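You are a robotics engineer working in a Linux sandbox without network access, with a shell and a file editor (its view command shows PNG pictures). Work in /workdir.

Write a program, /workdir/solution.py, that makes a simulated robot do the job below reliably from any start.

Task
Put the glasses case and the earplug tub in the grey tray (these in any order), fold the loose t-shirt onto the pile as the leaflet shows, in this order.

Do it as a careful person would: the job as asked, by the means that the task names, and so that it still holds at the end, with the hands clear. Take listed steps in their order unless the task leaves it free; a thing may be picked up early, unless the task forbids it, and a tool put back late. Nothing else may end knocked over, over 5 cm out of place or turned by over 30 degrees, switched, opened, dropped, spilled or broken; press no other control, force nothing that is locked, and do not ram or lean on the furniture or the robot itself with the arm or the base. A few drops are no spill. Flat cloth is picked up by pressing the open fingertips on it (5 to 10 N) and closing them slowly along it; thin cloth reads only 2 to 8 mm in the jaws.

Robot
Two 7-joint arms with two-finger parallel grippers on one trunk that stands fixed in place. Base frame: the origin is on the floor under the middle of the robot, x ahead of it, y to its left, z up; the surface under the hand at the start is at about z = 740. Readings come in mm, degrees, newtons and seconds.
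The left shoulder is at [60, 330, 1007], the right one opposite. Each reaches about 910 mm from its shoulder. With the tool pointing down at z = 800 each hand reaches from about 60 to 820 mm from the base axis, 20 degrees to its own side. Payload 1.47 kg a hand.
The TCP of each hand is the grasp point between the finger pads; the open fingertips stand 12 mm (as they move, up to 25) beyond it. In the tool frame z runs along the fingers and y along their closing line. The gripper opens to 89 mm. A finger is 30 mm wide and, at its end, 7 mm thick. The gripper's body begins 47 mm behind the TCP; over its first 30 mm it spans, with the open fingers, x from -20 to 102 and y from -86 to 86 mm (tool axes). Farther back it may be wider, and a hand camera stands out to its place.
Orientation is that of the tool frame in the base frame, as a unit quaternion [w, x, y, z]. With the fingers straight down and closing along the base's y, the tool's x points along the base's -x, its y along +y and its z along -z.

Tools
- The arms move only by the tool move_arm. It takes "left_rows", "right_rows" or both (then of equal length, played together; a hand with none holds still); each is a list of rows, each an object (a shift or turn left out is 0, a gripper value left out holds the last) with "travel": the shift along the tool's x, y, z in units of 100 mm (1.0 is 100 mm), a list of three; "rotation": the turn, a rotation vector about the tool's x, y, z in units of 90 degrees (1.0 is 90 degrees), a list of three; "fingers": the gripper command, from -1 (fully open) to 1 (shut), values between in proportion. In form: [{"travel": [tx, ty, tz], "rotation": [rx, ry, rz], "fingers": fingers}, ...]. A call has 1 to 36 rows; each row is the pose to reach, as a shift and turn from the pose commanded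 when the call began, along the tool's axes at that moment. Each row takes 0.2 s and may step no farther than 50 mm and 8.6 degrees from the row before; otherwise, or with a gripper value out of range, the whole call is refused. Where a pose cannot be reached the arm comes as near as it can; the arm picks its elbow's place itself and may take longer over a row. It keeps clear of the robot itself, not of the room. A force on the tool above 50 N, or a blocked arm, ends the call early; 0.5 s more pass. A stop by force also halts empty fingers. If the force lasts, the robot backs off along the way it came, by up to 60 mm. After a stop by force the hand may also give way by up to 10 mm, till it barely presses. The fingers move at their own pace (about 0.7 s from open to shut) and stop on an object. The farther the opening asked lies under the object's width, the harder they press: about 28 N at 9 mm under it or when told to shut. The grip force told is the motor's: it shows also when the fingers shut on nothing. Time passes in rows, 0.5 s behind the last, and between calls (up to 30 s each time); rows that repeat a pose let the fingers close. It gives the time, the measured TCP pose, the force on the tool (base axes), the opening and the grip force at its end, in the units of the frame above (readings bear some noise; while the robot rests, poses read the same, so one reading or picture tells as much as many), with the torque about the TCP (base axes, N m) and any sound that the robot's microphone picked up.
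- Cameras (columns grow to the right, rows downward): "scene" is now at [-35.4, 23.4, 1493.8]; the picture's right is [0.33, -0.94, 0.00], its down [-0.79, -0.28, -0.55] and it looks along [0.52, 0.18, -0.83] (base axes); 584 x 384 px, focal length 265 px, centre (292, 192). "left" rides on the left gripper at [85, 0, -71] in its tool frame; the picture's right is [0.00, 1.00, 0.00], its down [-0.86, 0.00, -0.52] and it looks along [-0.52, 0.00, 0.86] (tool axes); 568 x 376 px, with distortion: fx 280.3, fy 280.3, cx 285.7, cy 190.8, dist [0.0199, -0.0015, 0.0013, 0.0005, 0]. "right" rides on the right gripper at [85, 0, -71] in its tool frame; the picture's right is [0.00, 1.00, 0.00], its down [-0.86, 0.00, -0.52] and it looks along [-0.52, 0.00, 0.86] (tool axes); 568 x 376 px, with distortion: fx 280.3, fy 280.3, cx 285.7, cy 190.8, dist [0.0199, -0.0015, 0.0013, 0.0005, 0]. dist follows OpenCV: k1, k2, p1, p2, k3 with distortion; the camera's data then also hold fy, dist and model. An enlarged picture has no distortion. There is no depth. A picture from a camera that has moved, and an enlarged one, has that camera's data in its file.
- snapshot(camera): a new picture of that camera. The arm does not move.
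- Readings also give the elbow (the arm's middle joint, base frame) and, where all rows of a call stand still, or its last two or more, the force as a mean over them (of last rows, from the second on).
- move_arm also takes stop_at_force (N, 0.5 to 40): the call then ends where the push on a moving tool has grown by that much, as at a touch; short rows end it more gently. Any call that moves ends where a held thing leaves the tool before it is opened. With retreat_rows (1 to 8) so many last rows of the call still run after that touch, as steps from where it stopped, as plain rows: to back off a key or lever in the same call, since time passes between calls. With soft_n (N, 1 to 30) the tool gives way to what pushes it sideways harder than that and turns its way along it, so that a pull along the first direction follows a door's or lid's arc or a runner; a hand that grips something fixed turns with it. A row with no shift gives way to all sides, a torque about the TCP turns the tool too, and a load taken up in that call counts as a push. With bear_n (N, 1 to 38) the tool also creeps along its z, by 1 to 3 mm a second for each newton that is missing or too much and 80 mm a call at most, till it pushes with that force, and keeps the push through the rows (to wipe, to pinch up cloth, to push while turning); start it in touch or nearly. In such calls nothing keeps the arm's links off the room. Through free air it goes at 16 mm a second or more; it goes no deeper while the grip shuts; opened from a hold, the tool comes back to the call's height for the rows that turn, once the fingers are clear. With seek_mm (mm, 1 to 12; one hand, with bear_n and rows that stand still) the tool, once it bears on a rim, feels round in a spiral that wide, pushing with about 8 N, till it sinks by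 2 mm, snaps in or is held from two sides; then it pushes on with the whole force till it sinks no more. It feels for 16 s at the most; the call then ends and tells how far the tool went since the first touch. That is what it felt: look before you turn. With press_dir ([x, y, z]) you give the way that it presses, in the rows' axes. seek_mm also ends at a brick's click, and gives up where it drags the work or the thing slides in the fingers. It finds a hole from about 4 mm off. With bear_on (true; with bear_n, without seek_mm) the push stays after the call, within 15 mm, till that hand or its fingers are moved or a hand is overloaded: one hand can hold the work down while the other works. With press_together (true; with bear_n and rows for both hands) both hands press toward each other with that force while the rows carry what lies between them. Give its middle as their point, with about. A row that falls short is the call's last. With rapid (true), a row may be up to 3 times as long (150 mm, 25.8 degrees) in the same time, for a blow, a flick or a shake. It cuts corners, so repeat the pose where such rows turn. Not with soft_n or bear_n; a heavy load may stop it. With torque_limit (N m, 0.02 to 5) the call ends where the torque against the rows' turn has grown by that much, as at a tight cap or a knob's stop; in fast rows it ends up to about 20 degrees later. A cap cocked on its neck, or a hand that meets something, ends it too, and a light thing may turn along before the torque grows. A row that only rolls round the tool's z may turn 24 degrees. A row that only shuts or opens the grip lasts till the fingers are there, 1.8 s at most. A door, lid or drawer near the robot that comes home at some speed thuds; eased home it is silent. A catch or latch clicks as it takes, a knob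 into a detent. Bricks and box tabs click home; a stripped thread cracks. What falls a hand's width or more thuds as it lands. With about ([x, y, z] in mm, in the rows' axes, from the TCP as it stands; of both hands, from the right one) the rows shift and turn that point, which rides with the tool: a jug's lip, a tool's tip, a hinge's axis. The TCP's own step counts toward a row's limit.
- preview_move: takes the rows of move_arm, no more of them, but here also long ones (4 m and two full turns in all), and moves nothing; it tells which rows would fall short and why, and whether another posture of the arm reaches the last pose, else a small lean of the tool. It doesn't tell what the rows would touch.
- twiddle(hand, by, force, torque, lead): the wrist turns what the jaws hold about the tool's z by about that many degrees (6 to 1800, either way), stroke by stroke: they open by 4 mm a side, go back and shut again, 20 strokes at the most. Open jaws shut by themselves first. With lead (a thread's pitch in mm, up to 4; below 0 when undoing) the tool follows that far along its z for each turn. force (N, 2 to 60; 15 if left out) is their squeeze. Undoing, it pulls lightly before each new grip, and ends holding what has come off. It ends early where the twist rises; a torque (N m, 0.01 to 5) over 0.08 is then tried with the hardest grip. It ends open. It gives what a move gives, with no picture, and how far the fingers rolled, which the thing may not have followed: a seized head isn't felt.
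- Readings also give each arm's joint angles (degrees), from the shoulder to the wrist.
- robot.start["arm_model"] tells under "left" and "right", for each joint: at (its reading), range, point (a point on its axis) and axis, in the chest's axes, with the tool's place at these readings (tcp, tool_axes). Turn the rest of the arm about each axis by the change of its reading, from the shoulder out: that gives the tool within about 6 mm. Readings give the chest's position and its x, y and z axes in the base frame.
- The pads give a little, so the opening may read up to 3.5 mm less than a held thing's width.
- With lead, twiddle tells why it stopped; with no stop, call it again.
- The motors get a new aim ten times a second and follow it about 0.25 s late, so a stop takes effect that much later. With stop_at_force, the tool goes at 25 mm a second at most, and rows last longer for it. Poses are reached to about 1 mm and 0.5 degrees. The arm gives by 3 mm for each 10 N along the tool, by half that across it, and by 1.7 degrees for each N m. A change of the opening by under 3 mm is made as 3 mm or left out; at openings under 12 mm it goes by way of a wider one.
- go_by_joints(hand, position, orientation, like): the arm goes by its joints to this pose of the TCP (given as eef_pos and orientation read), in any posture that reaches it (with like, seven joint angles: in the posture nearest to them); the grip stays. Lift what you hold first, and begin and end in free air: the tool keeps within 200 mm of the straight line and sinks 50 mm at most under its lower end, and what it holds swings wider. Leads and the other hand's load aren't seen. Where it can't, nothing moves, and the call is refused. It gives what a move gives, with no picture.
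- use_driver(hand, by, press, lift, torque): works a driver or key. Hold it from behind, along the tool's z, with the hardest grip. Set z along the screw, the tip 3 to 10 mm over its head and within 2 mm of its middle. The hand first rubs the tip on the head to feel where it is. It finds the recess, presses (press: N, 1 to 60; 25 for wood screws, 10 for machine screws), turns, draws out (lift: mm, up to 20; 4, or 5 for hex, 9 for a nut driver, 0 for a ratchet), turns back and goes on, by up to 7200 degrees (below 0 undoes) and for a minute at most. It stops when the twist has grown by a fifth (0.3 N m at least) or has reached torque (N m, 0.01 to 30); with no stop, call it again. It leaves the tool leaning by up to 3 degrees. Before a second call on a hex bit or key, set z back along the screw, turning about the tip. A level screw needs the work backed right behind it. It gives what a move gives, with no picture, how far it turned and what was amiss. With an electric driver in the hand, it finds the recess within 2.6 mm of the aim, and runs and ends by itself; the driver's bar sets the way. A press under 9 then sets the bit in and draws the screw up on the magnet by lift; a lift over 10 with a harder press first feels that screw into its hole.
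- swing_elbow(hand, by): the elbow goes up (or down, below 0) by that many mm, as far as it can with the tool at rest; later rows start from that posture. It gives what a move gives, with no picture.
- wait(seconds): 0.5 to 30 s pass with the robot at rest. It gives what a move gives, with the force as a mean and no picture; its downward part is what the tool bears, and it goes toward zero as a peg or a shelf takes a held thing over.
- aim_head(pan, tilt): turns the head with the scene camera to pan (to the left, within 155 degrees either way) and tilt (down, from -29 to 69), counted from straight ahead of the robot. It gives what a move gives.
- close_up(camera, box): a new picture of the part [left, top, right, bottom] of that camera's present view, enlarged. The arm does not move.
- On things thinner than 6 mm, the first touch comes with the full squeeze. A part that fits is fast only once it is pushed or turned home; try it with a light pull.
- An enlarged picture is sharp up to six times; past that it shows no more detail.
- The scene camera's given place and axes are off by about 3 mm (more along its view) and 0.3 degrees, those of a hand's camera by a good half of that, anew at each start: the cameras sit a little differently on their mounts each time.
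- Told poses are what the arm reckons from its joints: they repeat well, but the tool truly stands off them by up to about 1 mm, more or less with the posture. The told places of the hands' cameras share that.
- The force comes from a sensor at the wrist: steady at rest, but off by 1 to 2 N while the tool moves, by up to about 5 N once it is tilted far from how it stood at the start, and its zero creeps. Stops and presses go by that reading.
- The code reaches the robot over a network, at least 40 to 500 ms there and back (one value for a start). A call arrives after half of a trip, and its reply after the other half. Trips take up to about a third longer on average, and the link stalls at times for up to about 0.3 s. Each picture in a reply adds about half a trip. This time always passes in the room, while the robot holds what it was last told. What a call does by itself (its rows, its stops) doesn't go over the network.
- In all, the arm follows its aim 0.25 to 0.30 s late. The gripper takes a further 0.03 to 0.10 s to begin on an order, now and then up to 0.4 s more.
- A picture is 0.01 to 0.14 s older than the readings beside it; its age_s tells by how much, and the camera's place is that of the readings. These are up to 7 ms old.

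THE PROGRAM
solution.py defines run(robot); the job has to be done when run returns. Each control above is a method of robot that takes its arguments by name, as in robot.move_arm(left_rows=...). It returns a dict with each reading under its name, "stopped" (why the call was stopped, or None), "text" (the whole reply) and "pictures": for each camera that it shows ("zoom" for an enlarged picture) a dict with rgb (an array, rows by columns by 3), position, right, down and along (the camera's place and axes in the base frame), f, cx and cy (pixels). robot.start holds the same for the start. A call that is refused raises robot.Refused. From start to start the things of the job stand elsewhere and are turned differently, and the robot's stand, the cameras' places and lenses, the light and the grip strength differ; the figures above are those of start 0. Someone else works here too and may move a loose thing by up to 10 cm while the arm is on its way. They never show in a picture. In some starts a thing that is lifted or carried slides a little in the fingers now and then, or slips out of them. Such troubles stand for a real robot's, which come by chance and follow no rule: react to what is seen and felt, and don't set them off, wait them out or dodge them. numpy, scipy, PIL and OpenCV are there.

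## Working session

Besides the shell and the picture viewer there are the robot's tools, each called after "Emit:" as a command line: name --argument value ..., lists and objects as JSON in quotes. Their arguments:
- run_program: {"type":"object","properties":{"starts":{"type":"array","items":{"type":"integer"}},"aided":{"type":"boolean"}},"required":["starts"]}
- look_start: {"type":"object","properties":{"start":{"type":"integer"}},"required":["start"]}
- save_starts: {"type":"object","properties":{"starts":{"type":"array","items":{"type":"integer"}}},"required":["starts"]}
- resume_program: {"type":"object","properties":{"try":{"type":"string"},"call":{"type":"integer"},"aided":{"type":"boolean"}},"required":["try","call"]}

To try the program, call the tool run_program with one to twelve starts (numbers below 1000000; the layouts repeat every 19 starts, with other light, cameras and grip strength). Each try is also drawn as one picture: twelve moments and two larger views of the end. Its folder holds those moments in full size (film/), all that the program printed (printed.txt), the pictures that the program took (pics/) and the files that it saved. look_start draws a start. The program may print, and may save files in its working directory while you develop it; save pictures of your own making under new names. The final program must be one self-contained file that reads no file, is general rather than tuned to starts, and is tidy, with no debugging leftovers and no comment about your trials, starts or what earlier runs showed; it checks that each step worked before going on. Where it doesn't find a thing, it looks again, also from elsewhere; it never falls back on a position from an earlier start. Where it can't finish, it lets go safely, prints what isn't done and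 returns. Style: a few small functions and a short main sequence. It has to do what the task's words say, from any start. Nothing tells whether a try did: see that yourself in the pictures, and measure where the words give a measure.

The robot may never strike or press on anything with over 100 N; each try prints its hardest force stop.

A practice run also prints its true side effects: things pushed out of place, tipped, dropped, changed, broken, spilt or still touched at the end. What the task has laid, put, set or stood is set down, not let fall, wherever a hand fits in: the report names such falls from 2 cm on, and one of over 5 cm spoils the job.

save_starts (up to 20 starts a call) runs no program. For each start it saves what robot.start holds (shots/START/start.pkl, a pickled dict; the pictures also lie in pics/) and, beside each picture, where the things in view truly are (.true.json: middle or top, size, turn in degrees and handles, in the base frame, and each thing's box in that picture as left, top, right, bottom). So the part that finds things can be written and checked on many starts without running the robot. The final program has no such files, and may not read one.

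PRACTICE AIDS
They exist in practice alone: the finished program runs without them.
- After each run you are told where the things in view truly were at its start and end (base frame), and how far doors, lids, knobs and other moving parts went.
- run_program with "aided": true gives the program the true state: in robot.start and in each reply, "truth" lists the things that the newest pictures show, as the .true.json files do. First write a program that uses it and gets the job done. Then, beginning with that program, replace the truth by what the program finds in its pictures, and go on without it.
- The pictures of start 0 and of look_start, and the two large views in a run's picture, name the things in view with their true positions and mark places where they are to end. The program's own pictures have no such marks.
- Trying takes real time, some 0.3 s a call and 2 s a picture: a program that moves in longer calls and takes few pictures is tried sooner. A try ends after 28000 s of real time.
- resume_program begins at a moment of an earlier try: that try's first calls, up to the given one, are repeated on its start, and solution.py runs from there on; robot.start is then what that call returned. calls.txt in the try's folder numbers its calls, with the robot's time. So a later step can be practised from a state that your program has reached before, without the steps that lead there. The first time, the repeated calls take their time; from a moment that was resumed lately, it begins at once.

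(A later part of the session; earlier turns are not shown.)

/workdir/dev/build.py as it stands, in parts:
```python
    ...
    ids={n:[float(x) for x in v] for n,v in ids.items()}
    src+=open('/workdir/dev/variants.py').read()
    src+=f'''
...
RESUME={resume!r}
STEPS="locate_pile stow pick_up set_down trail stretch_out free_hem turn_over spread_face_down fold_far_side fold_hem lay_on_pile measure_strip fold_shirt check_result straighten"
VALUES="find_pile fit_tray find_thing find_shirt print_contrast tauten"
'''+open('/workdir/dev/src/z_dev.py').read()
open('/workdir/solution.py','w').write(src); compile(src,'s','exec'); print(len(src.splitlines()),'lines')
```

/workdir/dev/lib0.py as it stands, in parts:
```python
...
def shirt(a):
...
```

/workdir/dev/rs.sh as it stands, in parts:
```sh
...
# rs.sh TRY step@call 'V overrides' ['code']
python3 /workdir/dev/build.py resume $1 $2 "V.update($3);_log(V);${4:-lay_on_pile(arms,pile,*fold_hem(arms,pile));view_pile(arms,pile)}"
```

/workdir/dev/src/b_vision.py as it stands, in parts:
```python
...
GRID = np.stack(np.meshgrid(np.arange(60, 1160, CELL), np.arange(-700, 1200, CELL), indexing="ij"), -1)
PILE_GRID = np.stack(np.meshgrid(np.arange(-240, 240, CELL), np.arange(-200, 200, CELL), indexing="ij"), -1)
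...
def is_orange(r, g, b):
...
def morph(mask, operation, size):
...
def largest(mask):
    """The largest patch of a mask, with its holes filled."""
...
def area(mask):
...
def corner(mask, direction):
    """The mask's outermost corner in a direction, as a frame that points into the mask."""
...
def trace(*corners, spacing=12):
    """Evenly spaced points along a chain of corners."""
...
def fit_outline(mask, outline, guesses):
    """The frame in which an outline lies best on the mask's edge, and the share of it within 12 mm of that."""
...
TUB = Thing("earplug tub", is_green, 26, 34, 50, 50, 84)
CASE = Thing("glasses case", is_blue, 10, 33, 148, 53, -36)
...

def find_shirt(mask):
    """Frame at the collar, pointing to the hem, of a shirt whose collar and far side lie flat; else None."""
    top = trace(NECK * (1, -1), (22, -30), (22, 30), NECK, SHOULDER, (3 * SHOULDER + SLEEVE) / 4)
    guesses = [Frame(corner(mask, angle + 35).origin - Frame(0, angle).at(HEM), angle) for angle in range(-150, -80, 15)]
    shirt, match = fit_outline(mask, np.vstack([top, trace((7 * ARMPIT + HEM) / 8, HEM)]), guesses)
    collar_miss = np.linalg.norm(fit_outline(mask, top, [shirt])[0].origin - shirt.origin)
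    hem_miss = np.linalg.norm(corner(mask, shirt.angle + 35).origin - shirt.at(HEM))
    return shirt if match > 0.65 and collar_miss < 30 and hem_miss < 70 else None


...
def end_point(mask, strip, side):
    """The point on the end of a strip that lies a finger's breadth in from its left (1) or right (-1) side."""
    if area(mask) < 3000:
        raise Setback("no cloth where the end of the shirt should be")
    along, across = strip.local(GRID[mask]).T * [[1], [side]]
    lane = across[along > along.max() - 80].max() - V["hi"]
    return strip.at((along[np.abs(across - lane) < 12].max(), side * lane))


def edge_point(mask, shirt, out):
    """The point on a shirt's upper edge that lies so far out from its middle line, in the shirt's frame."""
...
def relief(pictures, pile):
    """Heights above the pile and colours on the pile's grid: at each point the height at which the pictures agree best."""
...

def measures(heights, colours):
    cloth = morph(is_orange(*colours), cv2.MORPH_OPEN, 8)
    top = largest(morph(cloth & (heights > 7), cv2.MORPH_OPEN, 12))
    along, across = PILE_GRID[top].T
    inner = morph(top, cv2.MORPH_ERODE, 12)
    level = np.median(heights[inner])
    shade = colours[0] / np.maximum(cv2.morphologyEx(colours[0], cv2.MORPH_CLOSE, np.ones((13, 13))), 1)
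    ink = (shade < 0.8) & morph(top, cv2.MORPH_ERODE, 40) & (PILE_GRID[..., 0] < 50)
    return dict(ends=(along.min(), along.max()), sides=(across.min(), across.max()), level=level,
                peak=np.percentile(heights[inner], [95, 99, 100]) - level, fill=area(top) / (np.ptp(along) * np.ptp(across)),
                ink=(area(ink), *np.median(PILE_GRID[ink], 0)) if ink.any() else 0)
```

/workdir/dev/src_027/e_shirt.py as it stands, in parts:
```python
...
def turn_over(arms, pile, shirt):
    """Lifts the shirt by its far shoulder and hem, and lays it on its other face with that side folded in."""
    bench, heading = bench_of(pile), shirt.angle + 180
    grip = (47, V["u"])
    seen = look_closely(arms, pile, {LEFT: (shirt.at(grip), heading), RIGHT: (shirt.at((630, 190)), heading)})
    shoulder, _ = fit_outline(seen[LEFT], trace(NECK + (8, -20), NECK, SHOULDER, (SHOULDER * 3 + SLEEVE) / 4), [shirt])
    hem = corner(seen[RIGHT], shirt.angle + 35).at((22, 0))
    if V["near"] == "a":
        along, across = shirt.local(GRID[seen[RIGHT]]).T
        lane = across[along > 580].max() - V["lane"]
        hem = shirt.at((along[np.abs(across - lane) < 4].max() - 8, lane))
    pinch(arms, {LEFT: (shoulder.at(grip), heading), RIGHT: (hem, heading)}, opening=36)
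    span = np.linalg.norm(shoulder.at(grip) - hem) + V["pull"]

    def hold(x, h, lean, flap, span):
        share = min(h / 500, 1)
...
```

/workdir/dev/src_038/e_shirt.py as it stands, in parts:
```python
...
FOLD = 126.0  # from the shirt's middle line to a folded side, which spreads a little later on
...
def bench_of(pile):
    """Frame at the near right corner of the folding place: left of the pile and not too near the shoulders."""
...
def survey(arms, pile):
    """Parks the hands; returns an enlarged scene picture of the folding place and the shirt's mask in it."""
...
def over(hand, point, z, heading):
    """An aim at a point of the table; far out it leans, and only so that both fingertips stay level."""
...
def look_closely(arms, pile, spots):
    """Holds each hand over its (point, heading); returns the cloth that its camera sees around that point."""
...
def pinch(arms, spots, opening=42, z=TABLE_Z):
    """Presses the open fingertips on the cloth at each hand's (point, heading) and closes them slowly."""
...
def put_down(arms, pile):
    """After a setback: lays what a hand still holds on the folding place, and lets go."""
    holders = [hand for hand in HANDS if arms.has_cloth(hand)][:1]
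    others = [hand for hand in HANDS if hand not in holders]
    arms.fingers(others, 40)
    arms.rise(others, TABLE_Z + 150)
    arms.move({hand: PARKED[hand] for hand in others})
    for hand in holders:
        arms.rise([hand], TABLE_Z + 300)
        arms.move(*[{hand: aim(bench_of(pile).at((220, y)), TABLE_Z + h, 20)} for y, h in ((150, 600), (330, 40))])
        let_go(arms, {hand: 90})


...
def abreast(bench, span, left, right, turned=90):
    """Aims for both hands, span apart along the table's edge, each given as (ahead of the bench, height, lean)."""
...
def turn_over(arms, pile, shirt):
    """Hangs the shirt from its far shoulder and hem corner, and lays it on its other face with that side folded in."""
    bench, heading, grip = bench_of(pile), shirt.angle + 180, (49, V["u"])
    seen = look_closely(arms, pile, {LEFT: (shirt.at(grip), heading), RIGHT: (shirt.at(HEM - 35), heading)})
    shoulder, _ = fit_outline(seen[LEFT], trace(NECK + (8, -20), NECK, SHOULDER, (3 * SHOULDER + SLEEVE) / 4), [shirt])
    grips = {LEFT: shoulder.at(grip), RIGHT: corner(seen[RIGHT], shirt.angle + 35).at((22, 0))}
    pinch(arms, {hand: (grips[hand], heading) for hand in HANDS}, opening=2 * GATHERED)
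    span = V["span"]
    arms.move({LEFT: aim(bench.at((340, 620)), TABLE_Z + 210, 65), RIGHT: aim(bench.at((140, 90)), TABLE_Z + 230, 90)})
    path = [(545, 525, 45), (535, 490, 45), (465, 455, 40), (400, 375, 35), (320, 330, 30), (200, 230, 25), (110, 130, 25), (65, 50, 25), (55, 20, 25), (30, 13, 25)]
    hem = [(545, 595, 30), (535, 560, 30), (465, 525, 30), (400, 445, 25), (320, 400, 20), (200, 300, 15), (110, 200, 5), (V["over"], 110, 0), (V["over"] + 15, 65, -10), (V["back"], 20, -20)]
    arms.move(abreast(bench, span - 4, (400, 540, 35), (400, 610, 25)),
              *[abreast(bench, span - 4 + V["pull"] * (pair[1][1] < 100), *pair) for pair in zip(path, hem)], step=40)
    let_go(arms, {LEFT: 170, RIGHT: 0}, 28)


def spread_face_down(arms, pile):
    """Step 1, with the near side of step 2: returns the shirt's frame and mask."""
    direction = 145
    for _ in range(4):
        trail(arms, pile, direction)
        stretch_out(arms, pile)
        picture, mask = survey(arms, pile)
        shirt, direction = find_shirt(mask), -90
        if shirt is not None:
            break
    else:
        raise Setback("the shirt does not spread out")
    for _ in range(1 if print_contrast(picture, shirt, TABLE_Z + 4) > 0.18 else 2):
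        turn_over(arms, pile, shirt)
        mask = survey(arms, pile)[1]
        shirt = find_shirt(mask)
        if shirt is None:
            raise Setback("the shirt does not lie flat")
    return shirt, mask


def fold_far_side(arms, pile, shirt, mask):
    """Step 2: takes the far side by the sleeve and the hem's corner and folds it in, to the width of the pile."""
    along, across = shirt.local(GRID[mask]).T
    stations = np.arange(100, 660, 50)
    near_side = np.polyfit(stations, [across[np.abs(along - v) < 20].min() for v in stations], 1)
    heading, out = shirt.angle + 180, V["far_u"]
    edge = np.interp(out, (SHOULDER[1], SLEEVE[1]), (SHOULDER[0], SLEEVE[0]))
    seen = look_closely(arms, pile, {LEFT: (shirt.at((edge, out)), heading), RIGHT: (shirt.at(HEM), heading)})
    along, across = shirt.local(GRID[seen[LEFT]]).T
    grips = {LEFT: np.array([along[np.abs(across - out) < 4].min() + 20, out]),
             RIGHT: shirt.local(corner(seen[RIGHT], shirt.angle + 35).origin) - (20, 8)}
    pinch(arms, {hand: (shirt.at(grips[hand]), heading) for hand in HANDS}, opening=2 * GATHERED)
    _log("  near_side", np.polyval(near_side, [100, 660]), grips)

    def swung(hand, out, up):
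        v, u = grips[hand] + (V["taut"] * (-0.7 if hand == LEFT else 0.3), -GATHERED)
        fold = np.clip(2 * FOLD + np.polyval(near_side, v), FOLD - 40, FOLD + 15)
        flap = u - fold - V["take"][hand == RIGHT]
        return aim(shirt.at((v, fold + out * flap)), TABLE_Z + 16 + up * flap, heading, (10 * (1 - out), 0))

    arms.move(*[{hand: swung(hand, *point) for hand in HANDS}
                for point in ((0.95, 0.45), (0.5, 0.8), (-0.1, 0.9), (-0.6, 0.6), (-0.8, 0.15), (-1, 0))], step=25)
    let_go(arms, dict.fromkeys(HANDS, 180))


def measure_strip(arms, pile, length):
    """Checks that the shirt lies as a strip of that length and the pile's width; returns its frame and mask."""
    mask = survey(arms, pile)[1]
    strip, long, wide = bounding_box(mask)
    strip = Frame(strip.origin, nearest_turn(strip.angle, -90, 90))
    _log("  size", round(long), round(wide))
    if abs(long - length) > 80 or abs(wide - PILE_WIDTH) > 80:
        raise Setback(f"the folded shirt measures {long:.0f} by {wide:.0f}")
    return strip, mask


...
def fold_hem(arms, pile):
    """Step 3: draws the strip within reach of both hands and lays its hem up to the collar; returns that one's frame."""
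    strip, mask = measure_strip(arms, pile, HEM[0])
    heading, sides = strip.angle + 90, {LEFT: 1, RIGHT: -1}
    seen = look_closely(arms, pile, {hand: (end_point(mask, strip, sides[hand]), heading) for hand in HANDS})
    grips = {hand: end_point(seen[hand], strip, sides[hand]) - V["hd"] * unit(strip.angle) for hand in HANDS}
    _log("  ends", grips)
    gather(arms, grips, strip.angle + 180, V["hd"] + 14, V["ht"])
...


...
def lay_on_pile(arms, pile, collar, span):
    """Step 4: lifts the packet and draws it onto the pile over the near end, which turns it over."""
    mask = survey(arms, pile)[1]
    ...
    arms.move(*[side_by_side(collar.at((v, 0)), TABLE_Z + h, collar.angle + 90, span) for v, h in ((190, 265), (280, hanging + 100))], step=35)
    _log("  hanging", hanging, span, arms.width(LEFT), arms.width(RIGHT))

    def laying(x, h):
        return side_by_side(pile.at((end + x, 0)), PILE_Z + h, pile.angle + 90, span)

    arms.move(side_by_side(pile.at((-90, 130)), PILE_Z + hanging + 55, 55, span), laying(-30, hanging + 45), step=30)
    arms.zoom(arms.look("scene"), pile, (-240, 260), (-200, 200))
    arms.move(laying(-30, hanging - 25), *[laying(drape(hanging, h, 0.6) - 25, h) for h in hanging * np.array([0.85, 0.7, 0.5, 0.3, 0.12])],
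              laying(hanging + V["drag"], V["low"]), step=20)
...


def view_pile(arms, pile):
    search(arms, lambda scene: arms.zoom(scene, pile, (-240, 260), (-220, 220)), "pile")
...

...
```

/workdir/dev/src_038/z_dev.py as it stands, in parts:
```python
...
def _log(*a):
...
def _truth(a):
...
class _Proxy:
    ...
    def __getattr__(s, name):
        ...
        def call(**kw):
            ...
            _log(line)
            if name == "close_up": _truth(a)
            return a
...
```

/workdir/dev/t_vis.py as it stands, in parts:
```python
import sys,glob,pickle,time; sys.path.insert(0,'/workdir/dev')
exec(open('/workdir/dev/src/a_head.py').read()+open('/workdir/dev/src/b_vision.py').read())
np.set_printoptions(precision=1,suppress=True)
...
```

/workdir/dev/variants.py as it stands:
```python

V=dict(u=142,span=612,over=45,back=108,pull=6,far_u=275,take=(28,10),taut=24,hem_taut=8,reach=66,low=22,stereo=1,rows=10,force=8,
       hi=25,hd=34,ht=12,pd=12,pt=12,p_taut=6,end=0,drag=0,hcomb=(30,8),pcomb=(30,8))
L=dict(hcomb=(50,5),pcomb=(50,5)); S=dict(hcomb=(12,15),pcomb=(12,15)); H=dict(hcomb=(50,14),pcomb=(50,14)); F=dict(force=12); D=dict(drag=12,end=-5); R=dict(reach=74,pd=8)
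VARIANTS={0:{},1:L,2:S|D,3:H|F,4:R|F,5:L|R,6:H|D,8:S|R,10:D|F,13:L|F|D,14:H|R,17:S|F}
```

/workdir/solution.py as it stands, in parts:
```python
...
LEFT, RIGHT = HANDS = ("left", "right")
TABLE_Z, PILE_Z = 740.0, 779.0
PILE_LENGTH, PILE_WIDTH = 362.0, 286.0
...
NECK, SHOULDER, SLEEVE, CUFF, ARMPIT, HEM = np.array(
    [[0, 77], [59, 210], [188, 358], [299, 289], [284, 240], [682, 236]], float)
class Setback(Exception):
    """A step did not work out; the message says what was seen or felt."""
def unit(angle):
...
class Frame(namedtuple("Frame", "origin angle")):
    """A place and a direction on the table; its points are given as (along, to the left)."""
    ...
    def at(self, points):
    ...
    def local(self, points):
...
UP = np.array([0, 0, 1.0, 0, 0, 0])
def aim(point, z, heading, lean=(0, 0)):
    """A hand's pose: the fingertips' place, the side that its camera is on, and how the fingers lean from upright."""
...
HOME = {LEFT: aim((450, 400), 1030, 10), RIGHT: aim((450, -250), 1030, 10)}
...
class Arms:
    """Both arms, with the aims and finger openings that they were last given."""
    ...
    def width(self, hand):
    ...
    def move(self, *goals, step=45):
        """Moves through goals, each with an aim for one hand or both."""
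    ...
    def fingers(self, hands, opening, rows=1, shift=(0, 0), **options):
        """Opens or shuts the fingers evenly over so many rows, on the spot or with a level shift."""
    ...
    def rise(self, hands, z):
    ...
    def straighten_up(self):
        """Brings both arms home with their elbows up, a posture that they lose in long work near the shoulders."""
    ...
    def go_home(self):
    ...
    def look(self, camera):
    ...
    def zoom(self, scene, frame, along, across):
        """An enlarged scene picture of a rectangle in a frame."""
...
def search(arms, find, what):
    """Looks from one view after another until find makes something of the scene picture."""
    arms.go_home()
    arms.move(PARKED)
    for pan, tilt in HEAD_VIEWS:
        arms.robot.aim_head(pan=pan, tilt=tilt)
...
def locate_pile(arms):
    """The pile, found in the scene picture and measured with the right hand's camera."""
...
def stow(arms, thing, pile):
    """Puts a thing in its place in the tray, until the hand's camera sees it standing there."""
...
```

```bash
cd /workdir; python3 - <<'EOF'
p='/workdir/dev/src/b_vision.py'; s=open(p).read()
s=s.replace('''def find_shirt(mask):
''','''def find_shirt(mask, least_match):
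''').replace("return shirt if match > 0.65 and","return shirt if match > least_match and")
s=s.replace('- V["hi"]','- 25')
s=s.replace('''    along, across = strip.local(GRID[mask]).T * [[1], [side]]
''','''    along, across = strip.local(GRID[mask]).T * [[1], [side]]
''')
s=s[:s.index('def measures(')]+'''def on_the_pile(heights, colours):
    """Mask on the pile's grid of the cloth that lies on top of the pile."""
    return largest(morph(is_orange(*colours) & (heights > 7), cv2.MORPH_OPEN, 12))


def measures(heights, colours):
    top = on_the_pile(heights, colours)
    if area(top) < 5000: return {}
    along, across = PILE_GRID[top].T
    inner = morph(top, cv2.MORPH_ERODE, 12)
    level = np.median(heights[inner])
    shade = colours[0] / np.maximum(cv2.morphologyEx(colours[0], cv2.MORPH_CLOSE, np.ones((13, 13))), 1)
    ink = (shade < 0.8) & morph(top, cv2.MORPH_ERODE, 40) & (PILE_GRID[..., 0] < 50)
    return dict(ends=(along.min(), along.max()), sides=(across.min(), across.max()), level=level,
                peak=np.percentile(heights[inner], [95, 99, 100]) - level, fill=area(top) / (np.ptp(along) * np.ptp(across)),
                ink=(area(ink), *np.median(PILE_GRID[ink], 0)) if ink.any() else 0)
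'''
open(p,'w').write(s)

p='/workdir/dev/src/e_shirt.py'; s=open(p).read()
def rep(a,b):
    global s
    assert a in s, a
    s=s.replace(a,b)
rep('''    bench, heading, grip = bench_of(pile), shirt.angle + 180, (49, V["u"])
    seen = look_closely(arms, pile, {LEFT: (shirt.at(grip), heading), RIGHT: (shirt.at(HEM - 35), heading)})
    shoulder, _ = fit_outline(seen[LEFT], trace(NECK + (8, -20), NECK, SHOULDER, (3 * SHOULDER + SLEEVE) / 4), [shirt])
    grips = {LEFT: shoulder.at(grip), RIGHT: corner(seen[RIGHT], shirt.angle + 35).at((22, 0))}
''','''    bench, heading = bench_of(pile), shirt.angle + 180
    seen = look_closely(arms, pile, {LEFT: (shirt.at((49, 142)), heading), RIGHT: (shirt.at(HEM - 35), heading)})
    neck = np.clip(shirt.local(corner(seen[LEFT], heading).origin)[1], NECK[1] - 20, NECK[1] + 20)
    grips = {LEFT: shirt.at(edge_point(seen[LEFT], shirt, neck + 62) + (20, 0)),
             RIGHT: corner(seen[RIGHT], shirt.angle + 35).at((22, 0))}
''')
rep('''    span = V["span"]
    arms.move({LEFT: aim(bench.at((340''','''    arms.move({LEFT: aim(bench.at((340''')
rep('''(V["over"], 110, 0), (V["over"] + 15, 65, -10), (V["back"], 20, -20)]''','''(45, 110, 0), (60, 65, -10), (108, 20, -20)]''')
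rep('''abreast(bench, span - 4, (400''','''abreast(bench, 608, (400''')
rep('''span - 4 + V["pull"] * (pair''','''608 + 6 * (pair''')
rep('''    for _ in range(4):
        trail''','''    for _ in range(5):
        trail''')
rep("find_shirt(mask), -90","find_shirt(mask, 0.65), -90")
rep("shirt = find_shirt(mask)\n","shirt = find_shirt(mask, 0.88)\n")
rep('''    heading, out = shirt.angle + 180, V["far_u"]''','''    heading, out = shirt.angle + 180, 275''')
rep('''    along, across = shirt.local(GRID[seen[LEFT]]).T
    grips = {LEFT: np.array([along[np.abs(across - out) < 4].min() + 20, out]),
             RIGHT: shirt.local(corner(seen[RIGHT], shirt.angle + 35).origin) - (20, 8)}''','''    grips = {LEFT: edge_point(seen[LEFT], shirt, out) + (20, 0),
             RIGHT: shirt.local(corner(seen[RIGHT], shirt.angle + 35).origin) - (20, V["corner_in"])}''')
rep('''    stations = np.arange(100, 660, 50)''','''    stations = np.arange(100, min(660, along.max()), 50)''')
rep('''V["take"][hand == RIGHT]''','''(28 if hand == LEFT else 10)''')
rep('''def measure_strip(arms, pile, length):
    """Checks that the shirt lies as a strip of that length and the pile's width; returns its frame and mask."""''','''def measure_strip(arms, pile):
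    """Checks that the shirt lies as a straight strip of the pile's width; returns its frame and mask."""''')
rep('''    if abs(long - length) > 80 or abs(wide - PILE_WIDTH) > 80:
        raise Setback(f"the folded shirt measures {long:.0f} by {wide:.0f}")''','''    if abs(long - HEM[0]) > 40 or abs(wide - 2 * FOLD - 25) > 35 or area(mask) < 0.86 * long * wide:
        raise Setback(f"the shirt, {long:.0f} by {wide:.0f}, is not a straight strip")''')
rep("measure_strip(arms, pile, HEM[0])","measure_strip(arms, pile)")
rep('''    mask = survey(arms, pile)[1]
    along, across = collar.local(GRID[mask]).T
    _log("  size", round(np.ptp(along)), round(np.ptp(across)))
    if V["stereo"]: stereo(arms, "packet", LEFT, collar.at((180, 0)), 0, 1100)
''','''    arms.go_home()
    if V["stereo"]: stereo(arms, "packet", LEFT, collar.at((180, 0)), 0, 1100)
''')
rep('''    _log("  hanging", hanging, span, arms.width(LEFT), arms.width(RIGHT))
''','''    _log("  hanging", hanging, span, arms.width(LEFT), arms.width(RIGHT))
    if min(map(arms.width, HANDS)) < 4.5:
        raise Setback("a shoulder slipped out of the fingers")
''')
s=s.replace('''    arms.zoom(arms.look("scene"), pile, (-240, 260), (-200, 200))
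''','')
rep('''aim(bench_of(pile).at((220, y)), TABLE_Z + h, 20)} for y, h in ((150, 600), (330, 40))])''','''aim(bench_of(pile).at((190, y)), TABLE_Z + h, 20)} for y, h in ((150, 600), (310, 40))])''')
rep("arms.rise([hand], TABLE_Z + 300)","arms.rise([hand], TABLE_Z + 450)")
s=s[:s.index("def view_pile")]+'''def scan_pile(arms, pile):
    """Heights and colours on the pile's grid, from four pictures of the right hand's camera."""
    arms.go_home()
    _log("  stereo", "pile", _N[0], *pile.origin)
    pictures = []
    for spot in ((40, -80), (40, -20), (-40, -20), (-40, -80)):
        arms.move({RIGHT: aim(pile.at(spot), 1130, 90, (0, 17))})
        pictures.append(arms.look(RIGHT))
    return relief(pictures, pile)


def clear_pile(arms, pile):
    """Takes the shirt back to the folding place if it lies on the pile."""
    top = on_the_pile(*scan_pile(arms, pile))
    if area(top) > 20000:
        depth = cv2.distanceTransform(top.astype(np.uint8), cv2.DIST_L2, 5)
        pinch(arms, {RIGHT: (pile.at(PILE_GRID[np.unravel_index(np.argmax(depth), top.shape)]), 90)}, z=PILE_Z + 8)
        put_down(arms, pile)


def stereo(arms, name, hand, point, heading, z=1030):
    _log("  stereo", name, _N[0], *point)
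    for dx, dy in ((-40, -30), (-40, 30), (40, 30), (40, -30))[::1]:
        arms.move({hand: aim(Frame(point, heading).at((dy - 50, dx)), z, heading, 17 * unit(heading))})
        arms.look(hand)
    arms.move(HOME)


def bumps(heights, colours, limit):
    top = morph(on_the_pile(heights, colours), cv2.MORPH_ERODE, 12)
    excess = (cv2.GaussianBlur(heights, (0, 0), 2) - np.median(heights[top])) * top
    found = []
    while excess.max() > limit and len(found) < 4:
        found.append(PILE_GRID[np.unravel_index(np.argmax(excess), top.shape)])
        excess[np.linalg.norm(PILE_GRID - found[-1], axis=-1) < 55] = 0
    return found


def pat(arms, pile, spot, opening, force, stroke):
    spot = np.clip(spot, (-160, -120), (160, 120))
    low = over(RIGHT, pile.at(spot), PILE_Z + 24, V["pat_heading"])
    arms.openings[RIGHT] = opening
    arms.move({RIGHT: low + 60 * UP}, {RIGHT: low})
    if force:
        arms.fingers([RIGHT], opening, rows=10, bear_n=force)
    if stroke:
        arms.move({RIGHT: low + [*(stroke * spot / np.linalg.norm(spot)), 0, 0, 0, 0]}, step=10)
    arms.rise([RIGHT], PILE_Z + 90)


def smooth_down(arms, pile):
    for style in V["pats"] + [None]:
        scan = scan_pile(arms, pile)
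        arms.look("scene")
        _log("  measures", {k: np.round(v, 2).tolist() for k, v in measures(*scan).items()})
        if style:
            spots = bumps(*scan, 9)
            _log("  pats", style, [s.tolist() for s in spots])
            for spot in spots:
                pat(arms, pile, spot, *style)


def fold_shirt(arms, pile):
    """Folds the shirt onto the pile, beginning anew after a setback."""
    for attempt in range(4):
        try:
            if attempt:
                if _tm.time() - _T0 > V["time"]: break
                put_down(arms, pile)
                clear_pile(arms, pile)
            fold_far_side(arms, pile, *spread_face_down(arms, pile))
            lay_on_pile(arms, pile, *fold_hem(arms, pile))
            smooth_down(arms, pile)
            if not attempt: raise Setback("forced")
            return True
        except (Setback, arms.robot.Refused) as setback:
            print(f"Beginning the shirt anew: {setback}.")
            _log("Setback", setback)
    return False


def run(robot):
    arms = Arms(robot)
    arms.straighten_up()
    pile = locate_pile(arms)
    for thing in (TUB, CASE):
        stow(arms, thing, pile)
    fold_shirt(arms, pile)
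    arms.go_home()
'''
open(p,'w').write(s)
p='/workdir/dev/src/z_dev.py'; s=open(p).read()
rep('if name == "close_up": _truth(a)','if name == "close_up" or kw.get("camera") == "scene": _truth(a)')
open(p,'w').write(s)
p='/workdir/dev/build.py'; s=open(p).read()
rep('check_result straighten','smooth_down clear_pile put_down')
open(p,'w').write(s)
open('/workdir/dev/variants.py','w').write('''

V=dict(taut=24,hem_taut=8,reach=68,low=22,stereo=1,rows=10,force=8,corner_in=12,time=3600,pat_heading=90,
       hd=34,ht=12,pd=12,pt=12,p_taut=6,end=-10,drag=12,hcomb=(50,10),pcomb=(50,14))
A=dict(pats=[(8,8,0),(8,22,0),(40,0,25)]); B=dict(pats=[(36,12,0),(36,25,0),(8,0,25)]); C=dict(pats=[(36,0,25),(20,15,0),(20,30,0)],pat_heading=10)
L=dict(hcomb=(50,5),pcomb=(50,6)); F=dict(force=11); T=dict(p_taut=14); W=dict(hem_taut=16)
VARIANTS={0:A,1:B|L,2:C,3:A|F,4:B,5:C|L,6:A|T,8:B|F,10:C|W,13:A|L,14:B|T,17:C|F|W}
''')
EOF
python3 dev/build.py dev; python3 -m pyflakes solution.py 2>/dev/null | head; grep -n "def pinch" -A9 solution.py
```

```text
1043 lines
645:def pinch(arms, spots, opening=42, z=TABLE_Z):
646-    """Presses the open fingertips on the cloth at each hand's (point, heading) and closes them slowly."""
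647-    low = {hand: over(hand, point, z + 9, heading) for hand, (point, heading) in spots.items()}
648-    arms.openings.update(dict.fromkeys(spots, opening))
649-    arms.move({hand: low[hand] + 60 * UP for hand in spots}, low)
650-    arms.fingers(spots, opening, rows=7, bear_n=8)
651-    arms.fingers(spots, 0, rows=3)
652-
653-
654-def let_go(arms, away, slide=18):
```

Emit:
run_program --starts '[0,1,2,3,4,5,6,8,10,13,14,17]' --aided true

```text
start 0: the program ran to its end; ended at 694 s after 356 calls; force stops 0; side effects: work tee is still touched; picture: runs/039_start0/film.png
truly, at the start (base frame, mm): glasses case middle [378.0, -100.0, 799.0], turned -78.0 degrees; grey tray inside top [718.0, -80.0, 744.0], turned -90.0 degrees; earplug tub middle [488.0, -80.0, 796.0], turned -90.0 degrees; orange work t-shirt middle [486.0, 316.0, 761.0], its own corners (two of the hem, then the upper outer ends) [[383.0, 340.0, 761.0], [433.0, 302.0, 759.0], [383.0, 331.0, 741.0], [348.0, 510.0, 741.0]], the middle of its top edge [558.0, 447.0, 741.0], 25% lying open; folded work t-shirt middle [452.0, -114.0, 769.0], turned -89.0 degrees; folded work t-shirt middle [469.0, -109.0, 749.0], turned -91.0 degrees
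truly, at the end (base frame, mm): glasses case middle [715.0, -114.0, 764.0], turned -89.0 degrees; grey tray inside top [718.0, -80.0, 744.0], turned -90.0 degrees; earplug tub middle [711.0, 4.0, 761.0], turned -11.0 degrees; orange work t-shirt middle [542.0, 628.0, 833.0], its own corners (two of the hem, then the upper outer ends) [[490.0, 626.0, 798.0], [611.0, 475.0, 755.0], [497.0, 563.0, 741.0], [483.0, 666.0, 823.0]], the middle of its top edge [526.0, 496.0, 789.0], 14% lying open
Beginning the shirt anew: forced.
Beginning the shirt anew: an arm stopped short: out of reach.
Beginning the shirt anew: an arm stopped short: out of reach.
EXC Setback('an arm stopped short: out of reach')
rt 4186 calls 356

start 1: the program ran to its end; ended at 699 s after 357 calls; force stops 0; side effects: work tee is still touched; picture: runs/039_start1/film.png
truly, at the start (base frame, mm): glasses case middle [328.0, -250.0, 799.0], turned -78.0 degrees; grey tray inside top [668.0, -230.0, 744.0], turned -90.0 degrees; earplug tub middle [438.0, -230.0, 796.0], turned -90.0 degrees; orange work t-shirt middle [458.0, 262.0, 761.0], its own corners (two of the hem, then the upper outer ends) [[353.0, 258.0, 761.0], [410.0, 234.0, 759.0], [355.0, 250.0, 741.0], [274.0, 413.0, 741.0]], the middle of its top edge [493.0, 407.0, 741.0], 25% lying open; folded work t-shirt middle [402.0, -264.0, 769.0], turned -89.0 degrees; folded work t-shirt middle [419.0, -259.0, 749.0], turned -91.0 degrees; grey tray middle [668.0, -230.0, 755.0], turned -90.0 degrees
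truly, at the end (base frame, mm): glasses case middle [671.0, -265.0, 764.0], turned -90.0 degrees; grey tray inside top [668.0, -230.0, 744.0], turned -90.0 degrees; earplug tub middle [671.0, -147.0, 761.0], turned -12.0 degrees; orange work t-shirt middle [743.0, 596.0, 831.0], its own corners (two of the hem, then the upper outer ends) [[749.0, 747.0, 1167.0], [754.0, 766.0, 813.0], [815.0, 282.0, 746.0], [712.0, 623.0, 741.0]], the middle of its top edge [722.0, 427.0, 743.0], 17% lying open
Beginning the shirt anew: forced.
Beginning the shirt anew: a hand holds no cloth.
EXC Setback('a hand holds no cloth')
rt 4356 calls 357

start 2: the program ran to its end; ended at 1108 s after 478 calls; force stops 0; side effects: none; picture: runs/039_start2/film.png
truly, at the start (base frame, mm): glasses case middle [478.0, -200.0, 799.0], turned -78.0 degrees; grey tray inside top [818.0, -180.0, 744.0], turned -90.0 degrees; earplug tub middle [588.0, -180.0, 796.0], turned -90.0 degrees; orange work t-shirt middle [664.0, 274.0, 761.0], its own corners (two of the hem, then the upper outer ends) [[560.0, 276.0, 761.0], [615.0, 249.0, 759.0], [561.0, 267.0, 741.0], [489.0, 434.0, 741.0]], the middle of its top edge [707.0, 418.0, 741.0], 25% lying open; folded work t-shirt middle [552.0, -214.0, 769.0], turned -89.0 degrees; folded work t-shirt middle [569.0, -209.0, 749.0], turned -91.0 degrees
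truly, at the end (base frame, mm): glasses case middle [813.0, -217.0, 764.0], turned -91.0 degrees; grey tray inside top [818.0, -180.0, 744.0], turned -90.0 degrees; earplug tub middle [810.0, -93.0, 761.0], turned -11.0 degrees; orange work t-shirt middle [453.0, 423.0, 747.0], its own corners (two of the hem, then the upper outer ends) [[383.0, -16.0, 743.0], [651.0, 267.0, 754.0], [411.0, 725.0, 755.0], [705.0, 361.0, 744.0]], the middle of its top edge [520.0, 672.0, 742.0], 52% lying open; folded work t-shirt middle [553.0, -213.0, 769.0], turned -89.0 degrees; folded work t-shirt middle [569.0, -209.0, 749.0], turned -91.0 degrees
Beginning the shirt anew: forced.
Beginning the shirt anew: the shirt does not spread out.
rt 5563 calls 478

start 3: the program ran to its end; ended at 623 s after 349 calls; force stops 0; side effects: work tee is still touched; picture: runs/039_start3/film.png
truly, at the start (base frame, mm): glasses case middle [378.0, -250.0, 799.0], turned -78.0 degrees; grey tray inside top [718.0, -230.0, 744.0], turned -90.0 degrees; earplug tub middle [488.0, -230.0, 796.0], turned -90.0 degrees; orange work t-shirt middle [500.0, 237.0, 761.0], its own corners (two of the hem, then the upper outer ends) [[409.0, 288.0, 761.0], [445.0, 238.0, 759.0], [406.0, 280.0, 741.0], [422.0, 461.0, 741.0]], the middle of its top edge [606.0, 343.0, 741.0], 25% lying open; folded work t-shirt middle [452.0, -264.0, 769.0], turned -89.0 degrees; folded work t-shirt middle [469.0, -259.0, 749.0], turned -91.0 degrees; grey tray middle [718.0, -230.0, 755.0], turned -90.0 degrees
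truly, at the end (base frame, mm): glasses case middle [719.0, -266.0, 764.0], turned -90.0 degrees; grey tray inside top [718.0, -230.0, 744.0], turned -90.0 degrees; earplug tub middle [720.0, -147.0, 761.0], turned -12.0 degrees; orange work t-shirt middle [489.0, 430.0, 874.0], its own corners (two of the hem, then the upper outer ends) [[464.0, 496.0, 840.0], [427.0, 384.0, 881.0], [500.0, 395.0, 900.0], [458.0, 547.0, 758.0]], the middle of its top edge [596.0, 444.0, 742.0], 12% lying open; folded work t-shirt middle [452.0, -264.0, 769.0], turned -89.0 degrees; folded work t-shirt middle [469.0, -259.0, 749.0], turned -91.0 degrees; grey tray middle [718.0, -230.0, 755.0], turned -90.0 degrees
Beginning the shirt anew: forced.
Beginning the shirt anew: an arm stopped short: out of reach.
Beginning the shirt anew: an arm stopped short: out of reach.
Beginning the shirt anew: an arm stopped short: out of reach.
rt 3812 calls 349

start 4: the program ran to its end; ended at 631 s after 341 calls; force stops 0; side effects: none; picture: runs/039_start4/film.png
truly, at the start (base frame, mm): glasses case middle [328.0, -200.0, 799.0], turned -78.0 degrees; grey tray inside top [668.0, -180.0, 744.0], turned -90.0 degrees; earplug tub middle [438.0, -180.0, 796.0], turned -90.0 degrees; orange work t-shirt middle [438.0, 301.0, 761.0], its own corners (two of the hem, then the upper outer ends) [[339.0, 336.0, 761.0], [383.0, 293.0, 759.0], [338.0, 327.0, 741.0], [321.0, 508.0, 741.0]], the middle of its top edge [524.0, 424.0, 741.0], 25% lying open; folded work t-shirt middle [402.0, -214.0, 769.0], turned -89.0 degrees; folded work t-shirt middle [419.0, -209.0, 749.0], turned -91.0 degrees
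truly, at the end (base frame, mm): glasses case middle [667.0, -217.0, 764.0], turned -90.0 degrees; grey tray inside top [668.0, -180.0, 744.0], turned -90.0 degrees; earplug tub middle [667.0, -96.0, 761.0], turned -11.0 degrees; orange work t-shirt middle [572.0, 123.0, 770.0], its own corners (two of the hem, then the upper outer ends) [[425.0, 82.0, 744.0], [467.0, 166.0, 755.0], [509.0, 72.0, 741.0], [546.0, 235.0, 765.0]], the middle of its top edge [581.0, 193.0, 742.0], 21% lying open; folded work t-shirt middle [402.0, -214.0, 769.0], turned -89.0 degrees; folded work t-shirt middle [419.0, -209.0, 749.0], turned -91.0 degrees; grey tray middle [668.0, -180.0, 755.0], turned -90.0 degrees; t-shirt leaflet middle [839.0, -235.0, 873.0], turned -90.0 degrees
Beginning the shirt anew: forced.
Beginning the shirt anew: an arm stopped short: out of reach.
Beginning the shirt anew: a hand holds no cloth.
EXC Setback('a hand holds no cloth')
rt 3972 calls 341

start 5: the program ran to its end; ended at 1028 s after 472 calls; force stops 0; side effects: none; picture: runs/039_start5/film.png
truly, at the start (base frame, mm): glasses case middle [377.0, -197.0, 799.0], turned -77.0 degrees; grey tray inside top [718.0, -180.0, 744.0], turned -90.0 degrees; earplug tub middle [487.0, -176.0, 796.0], turned -89.0 degrees; orange work t-shirt middle [536.0, 233.0, 761.0], its own corners (two of the hem, then the upper outer ends) [[438.0, 270.0, 761.0], [481.0, 226.0, 759.0], [437.0, 262.0, 741.0], [426.0, 444.0, 741.0]], the middle of its top edge [625.0, 354.0, 741.0], 25% lying open; folded work t-shirt middle [451.0, -210.0, 769.0], turned -88.0 degrees; folded work t-shirt middle [468.0, -204.0, 749.0], turned -91.0 degrees; grey tray middle [718.0, -180.0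, 755.0], turned -90.0 degrees
truly, at the end (base frame, mm): glasses case middle [717.0, -215.0, 764.0], turned -90.0 degrees; grey tray inside top [718.0, -180.0, 744.0], turned -90.0 degrees; earplug tub middle [716.0, -95.0, 761.0], turned -12.0 degrees; orange work t-shirt middle [428.0, 376.0, 753.0], its own corners (two of the hem, then the upper outer ends) [[351.0, 18.0, 742.0], [547.0, 302.0, 741.0], [360.0, 761.0, 777.0], [400.0, 118.0, 741.0]], the middle of its top edge [489.0, 486.0, 742.0], 29% lying open; folded work t-shirt middle [451.0, -210.0, 769.0], turned -88.0 degrees; folded work t-shirt middle [468.0, -204.0, 749.0], turned -91.0 degrees; grey tray middle [718.0, -180.0, 755.0], turned -90.0 degrees
Beginning the shirt anew: forced.
Beginning the shirt anew: the shirt does not spread out.
rt 5415 calls 472

start 6: the program ran to its end; ended at 663 s after 359 calls; force stops 0; side effects: none; picture: runs/039_start6/film.png
truly, at the start (base frame, mm): glasses case middle [427.0, -228.0, 799.0], turned -77.0 degrees; grey tray inside top [768.0, -230.0, 744.0], turned -90.0 degrees; earplug tub middle [537.0, -207.0, 796.0], turned -89.0 degrees; orange work t-shirt middle [487.0, 246.0, 761.0], its own corners (two of the hem, then the upper outer ends) [[387.0, 279.0, 761.0], [432.0, 237.0, 759.0], [386.0, 271.0, 741.0], [367.0, 452.0, 741.0]], the middle of its top edge [571.0, 370.0, 741.0], 25% lying open; folded work t-shirt middle [501.0, -241.0, 769.0], turned -88.0 degrees; folded work t-shirt middle [518.0, -235.0, 749.0], turned -91.0 degrees
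truly, at the end (base frame, mm): glasses case middle [767.0, -268.0, 764.0], turned -90.0 degrees; grey tray inside top [768.0, -230.0, 744.0], turned -90.0 degrees; earplug tub middle [764.0, -146.0, 761.0], turned -93.0 degrees; orange work t-shirt middle [494.0, 266.0, 776.0], its own corners (two of the hem, then the upper outer ends) [[511.0, 126.0, 742.0], [447.0, 187.0, 777.0], [494.0, 270.0, 765.0], [468.0, 185.0, 741.0]], the middle of its top edge [532.0, 227.0, 750.0], 12% lying open; folded work t-shirt middle [501.0, -241.0, 769.0], turned -88.0 degrees; folded work t-shirt middle [518.0, -235.0, 749.0], turned -91.0 degrees; grey tray middle [768.0, -230.0, 755.0], turned -90.0 degrees
Beginning the shirt anew: forced.
Beginning the shirt anew: an arm stopped short: out of reach.
Beginning the shirt anew: a hand holds no cloth.
EXC Setback('a hand holds no cloth')
rt 3952 calls 359

start 8: the program ran to its end; ended at 1011 s after 556 calls; force stops 0; side effects: none; picture: runs/039_start8/film.png
truly, at the start (base frame, mm): glasses case middle [328.0, -248.0, 799.0], turned -78.0 degrees; grey tray inside top [668.0, -230.0, 744.0], turned -90.0 degrees; earplug tub middle [438.0, -228.0, 796.0], turned -90.0 degrees; orange work t-shirt middle [462.0, 264.0, 761.0], its own corners (two of the hem, then the upper outer ends) [[357.0, 268.0, 761.0], [412.0, 240.0, 759.0], [358.0, 260.0, 741.0], [290.0, 428.0, 741.0]], the middle of its top edge [508.0, 406.0, 741.0], 25% lying open; folded work t-shirt middle [401.0, -262.0, 769.0], turned -89.0 degrees; folded work t-shirt middle [419.0, -257.0, 749.0], turned -91.0 degrees; grey tray middle [668.0, -230.0, 755.0], turned -90.0 degrees
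truly, at the end (base frame, mm): glasses case middle [668.0, -266.0, 764.0], turned -90.0 degrees; grey tray inside top [668.0, -230.0, 744.0], turned -90.0 degrees; earplug tub middle [668.0, -144.0, 761.0], turned -12.0 degrees; orange work t-shirt middle [393.0, -244.0, 792.0], its own corners (two of the hem, then the upper outer ends) [[538.0, -165.0, 796.0], [544.0, -317.0, 786.0], [407.0, -182.0, 801.0], [478.0, -208.0, 793.0]], the middle of its top edge [556.0, -248.0, 785.0], 26% lying open; folded work t-shirt middle [402.0, -262.0, 769.0], turned -89.0 degrees; folded work t-shirt middle [419.0, -257.0, 749.0], turned -91.0 degrees; grey tray middle [668.0, -230.0, 755.0], turned -90.0 degrees
Beginning the shirt anew: forced.
rt 5419 calls 556

start 10: the program ran to its end; ended at 625 s after 330 calls; force stops 0; side effects: work tee is still touched; picture: runs/039_start10/film.png
truly, at the start (base frame, mm): glasses case middle [428.0, -250.0, 799.0], turned -78.0 degrees; grey tray inside top [768.0, -230.0, 744.0], turned -90.0 degrees; earplug tub middle [538.0, -230.0, 796.0], turned -90.0 degrees; orange work t-shirt middle [532.0, 211.0, 761.0], its own corners (two of the hem, then the upper outer ends) [[427.0, 216.0, 761.0], [482.0, 188.0, 759.0], [428.0, 208.0, 741.0], [362.0, 377.0, 741.0]], the middle of its top edge [580.0, 353.0, 741.0], 25% lying open; folded work t-shirt middle [502.0, -264.0, 769.0], turned -89.0 degrees; folded work t-shirt middle [519.0, -259.0, 749.0], turned -91.0 degrees
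truly, at the end (base frame, mm): glasses case middle [765.0, -268.0, 764.0], turned -90.0 degrees; grey tray inside top [768.0, -230.0, 744.0], turned -90.0 degrees; earplug tub middle [765.0, -149.0, 761.0], turned -12.0 degrees; orange work t-shirt middle [497.0, 489.0, 829.0], its own corners (two of the hem, then the upper outer ends) [[505.0, 418.0, 742.0], [430.0, 369.0, 744.0], [551.0, 487.0, 814.0], [542.0, 524.0, 741.0]], the middle of its top edge [543.0, 523.0, 785.0], 14% lying open; folded work t-shirt middle [503.0, -264.0, 769.0], turned -89.0 degrees; folded work t-shirt middle [519.0, -259.0, 749.0], turned -91.0 degrees; grey tray middle [768.0, -230.0, 755.0], turned -90.0 degrees
Beginning the shirt anew: forced.
Beginning the shirt anew: an arm stopped short: out of reach.
rt 3950 calls 330

start 13: the program ran to its end; ended at 656 s after 325 calls; force stops 0; side effects: work tee is still touched; picture: runs/039_start13/film.png
truly, at the start (base frame, mm): glasses case middle [428.0, -100.0, 799.0], turned -78.0 degrees; grey tray inside top [768.0, -80.0, 744.0], turned -90.0 degrees; earplug tub middle [538.0, -80.0, 796.0], turned -90.0 degrees; orange work t-shirt middle [578.0, 365.0, 761.0], its own corners (two of the hem, then the upper outer ends) [[476.0, 391.0, 761.0], [524.0, 352.0, 759.0], [476.0, 382.0, 741.0], [443.0, 562.0, 741.0]], the middle of its top edge [652.0, 495.0, 741.0], 25% lying open; folded work t-shirt middle [502.0, -114.0, 769.0], turned -89.0 degrees; folded work t-shirt middle [519.0, -109.0, 749.0], turned -91.0 degrees; grey tray middle [768.0, -80.0, 755.0], turned -90.0 degrees
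truly, at the end (base frame, mm): glasses case middle [762.0, -115.0, 764.0], turned -90.0 degrees; grey tray inside top [768.0, -80.0, 744.0], turned -90.0 degrees; earplug tub middle [765.0, 5.0, 761.0], turned -13.0 degrees; orange work t-shirt middle [502.0, 490.0, 845.0], its own corners (two of the hem, then the upper outer ends) [[598.0, 511.0, 742.0], [455.0, 466.0, 762.0], [491.0, 375.0, 827.0], [513.0, 457.0, 741.0]], the middle of its top edge [556.0, 605.0, 771.0], 13% lying open; folded work t-shirt middle [502.0, -114.0, 769.0], turned -89.0 degrees; folded work t-shirt middle [519.0, -109.0, 749.0], turned -91.0 degrees
Beginning the shirt anew: forced.
Beginning the shirt anew: an arm stopped short: out of reach.
rt 3845 calls 325

start 14: the program ran to its end; ended at 919 s after 463 calls; force stops 0; side effects: none; picture: runs/039_start14/film.png
truly, at the start (base frame, mm): glasses case middle [328.0, -150.0, 799.0], turned -78.0 degrees; grey tray inside top [668.0, -130.0, 744.0], turned -90.0 degrees; earplug tub middle [438.0, -130.0, 796.0], turned -90.0 degrees; orange work t-shirt middle [465.0, 343.0, 761.0], its own corners (two of the hem, then the upper outer ends) [[360.0, 343.0, 761.0], [417.0, 317.0, 759.0], [362.0, 335.0, 741.0], [288.0, 501.0, 741.0]], the middle of its top edge [507.0, 487.0, 741.0], 25% lying open; folded work t-shirt middle [402.0, -164.0, 769.0], turned -89.0 degrees; folded work t-shirt middle [419.0, -159.0, 749.0], turned -91.0 degrees; grey tray middle [668.0, -130.0, 755.0], turned -90.0 degrees
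truly, at the end (base frame, mm): glasses case middle [668.0, -167.0, 764.0], turned -91.0 degrees; grey tray inside top [668.0, -130.0, 744.0], turned -90.0 degrees; earplug tub middle [666.0, -47.0, 761.0], turned -11.0 degrees; orange work t-shirt middle [405.0, 398.0, 748.0], its own corners (two of the hem, then the upper outer ends) [[674.0, 550.0, 742.0], [328.0, 753.0, 769.0], [576.0, 428.0, 741.0], [452.0, 94.0, 757.0]], the middle of its top edge [340.0, 150.0, 742.0], 53% lying open; folded work t-shirt middle [402.0, -164.0, 769.0], turned -89.0 degrees; folded work t-shirt middle [419.0, -159.0, 749.0], turned -91.0 degrees; grey tray middle [668.0, -130.0, 755.0], turned -90.0 degrees
Beginning the shirt anew: forced.
Beginning the shirt anew: the shirt does not spread out.
rt 5164 calls 463

start 17: the program ran to its end; ended at 978 s after 484 calls; force stops 0; side effects: none; picture: runs/039_start17/film.png
truly, at the start (base frame, mm): glasses case middle [327.0, -91.0, 799.0], turned -78.0 degrees; grey tray inside top [668.0, -80.0, 744.0], turned -90.0 degrees; earplug tub middle [437.0, -71.0, 796.0], turned -90.0 degrees; orange work t-shirt middle [417.0, 388.0, 761.0], its own corners (two of the hem, then the upper outer ends) [[324.0, 437.0, 761.0], [362.0, 388.0, 759.0], [322.0, 428.0, 741.0], [333.0, 610.0, 741.0]], the middle of its top edge [520.0, 496.0, 741.0], 25% lying open; folded work t-shirt middle [400.0, -105.0, 769.0], turned -89.0 degrees; folded work t-shirt middle [418.0, -99.0, 749.0], turned -91.0 degrees; grey tray middle [668.0, -80.0, 755.0], turned -90.0 degrees
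truly, at the end (base frame, mm): glasses case middle [669.0, -117.0, 764.0], turned -90.0 degrees; grey tray inside top [668.0, -80.0, 744.0], turned -90.0 degrees; earplug tub middle [667.0, 3.0, 761.0], turned -11.0 degrees; orange work t-shirt middle [377.0, -83.0, 793.0], its own corners (two of the hem, then the upper outer ends) [[526.0, 20.0, 788.0], [548.0, -180.0, 783.0], [394.0, -13.0, 806.0], [454.0, -14.0, 798.0]], the middle of its top edge [544.0, -81.0, 794.0], 26% lying open; folded work t-shirt middle [401.0, -105.0, 769.0], turned -89.0 degrees; folded work t-shirt middle [418.0, -99.0, 749.0], turned -91.0 degrees; grey tray middle [668.0, -80.0, 755.0], turned -90.0 degrees
Beginning the shirt anew: the shirt does not lie flat.
rt 5252 calls 484
```

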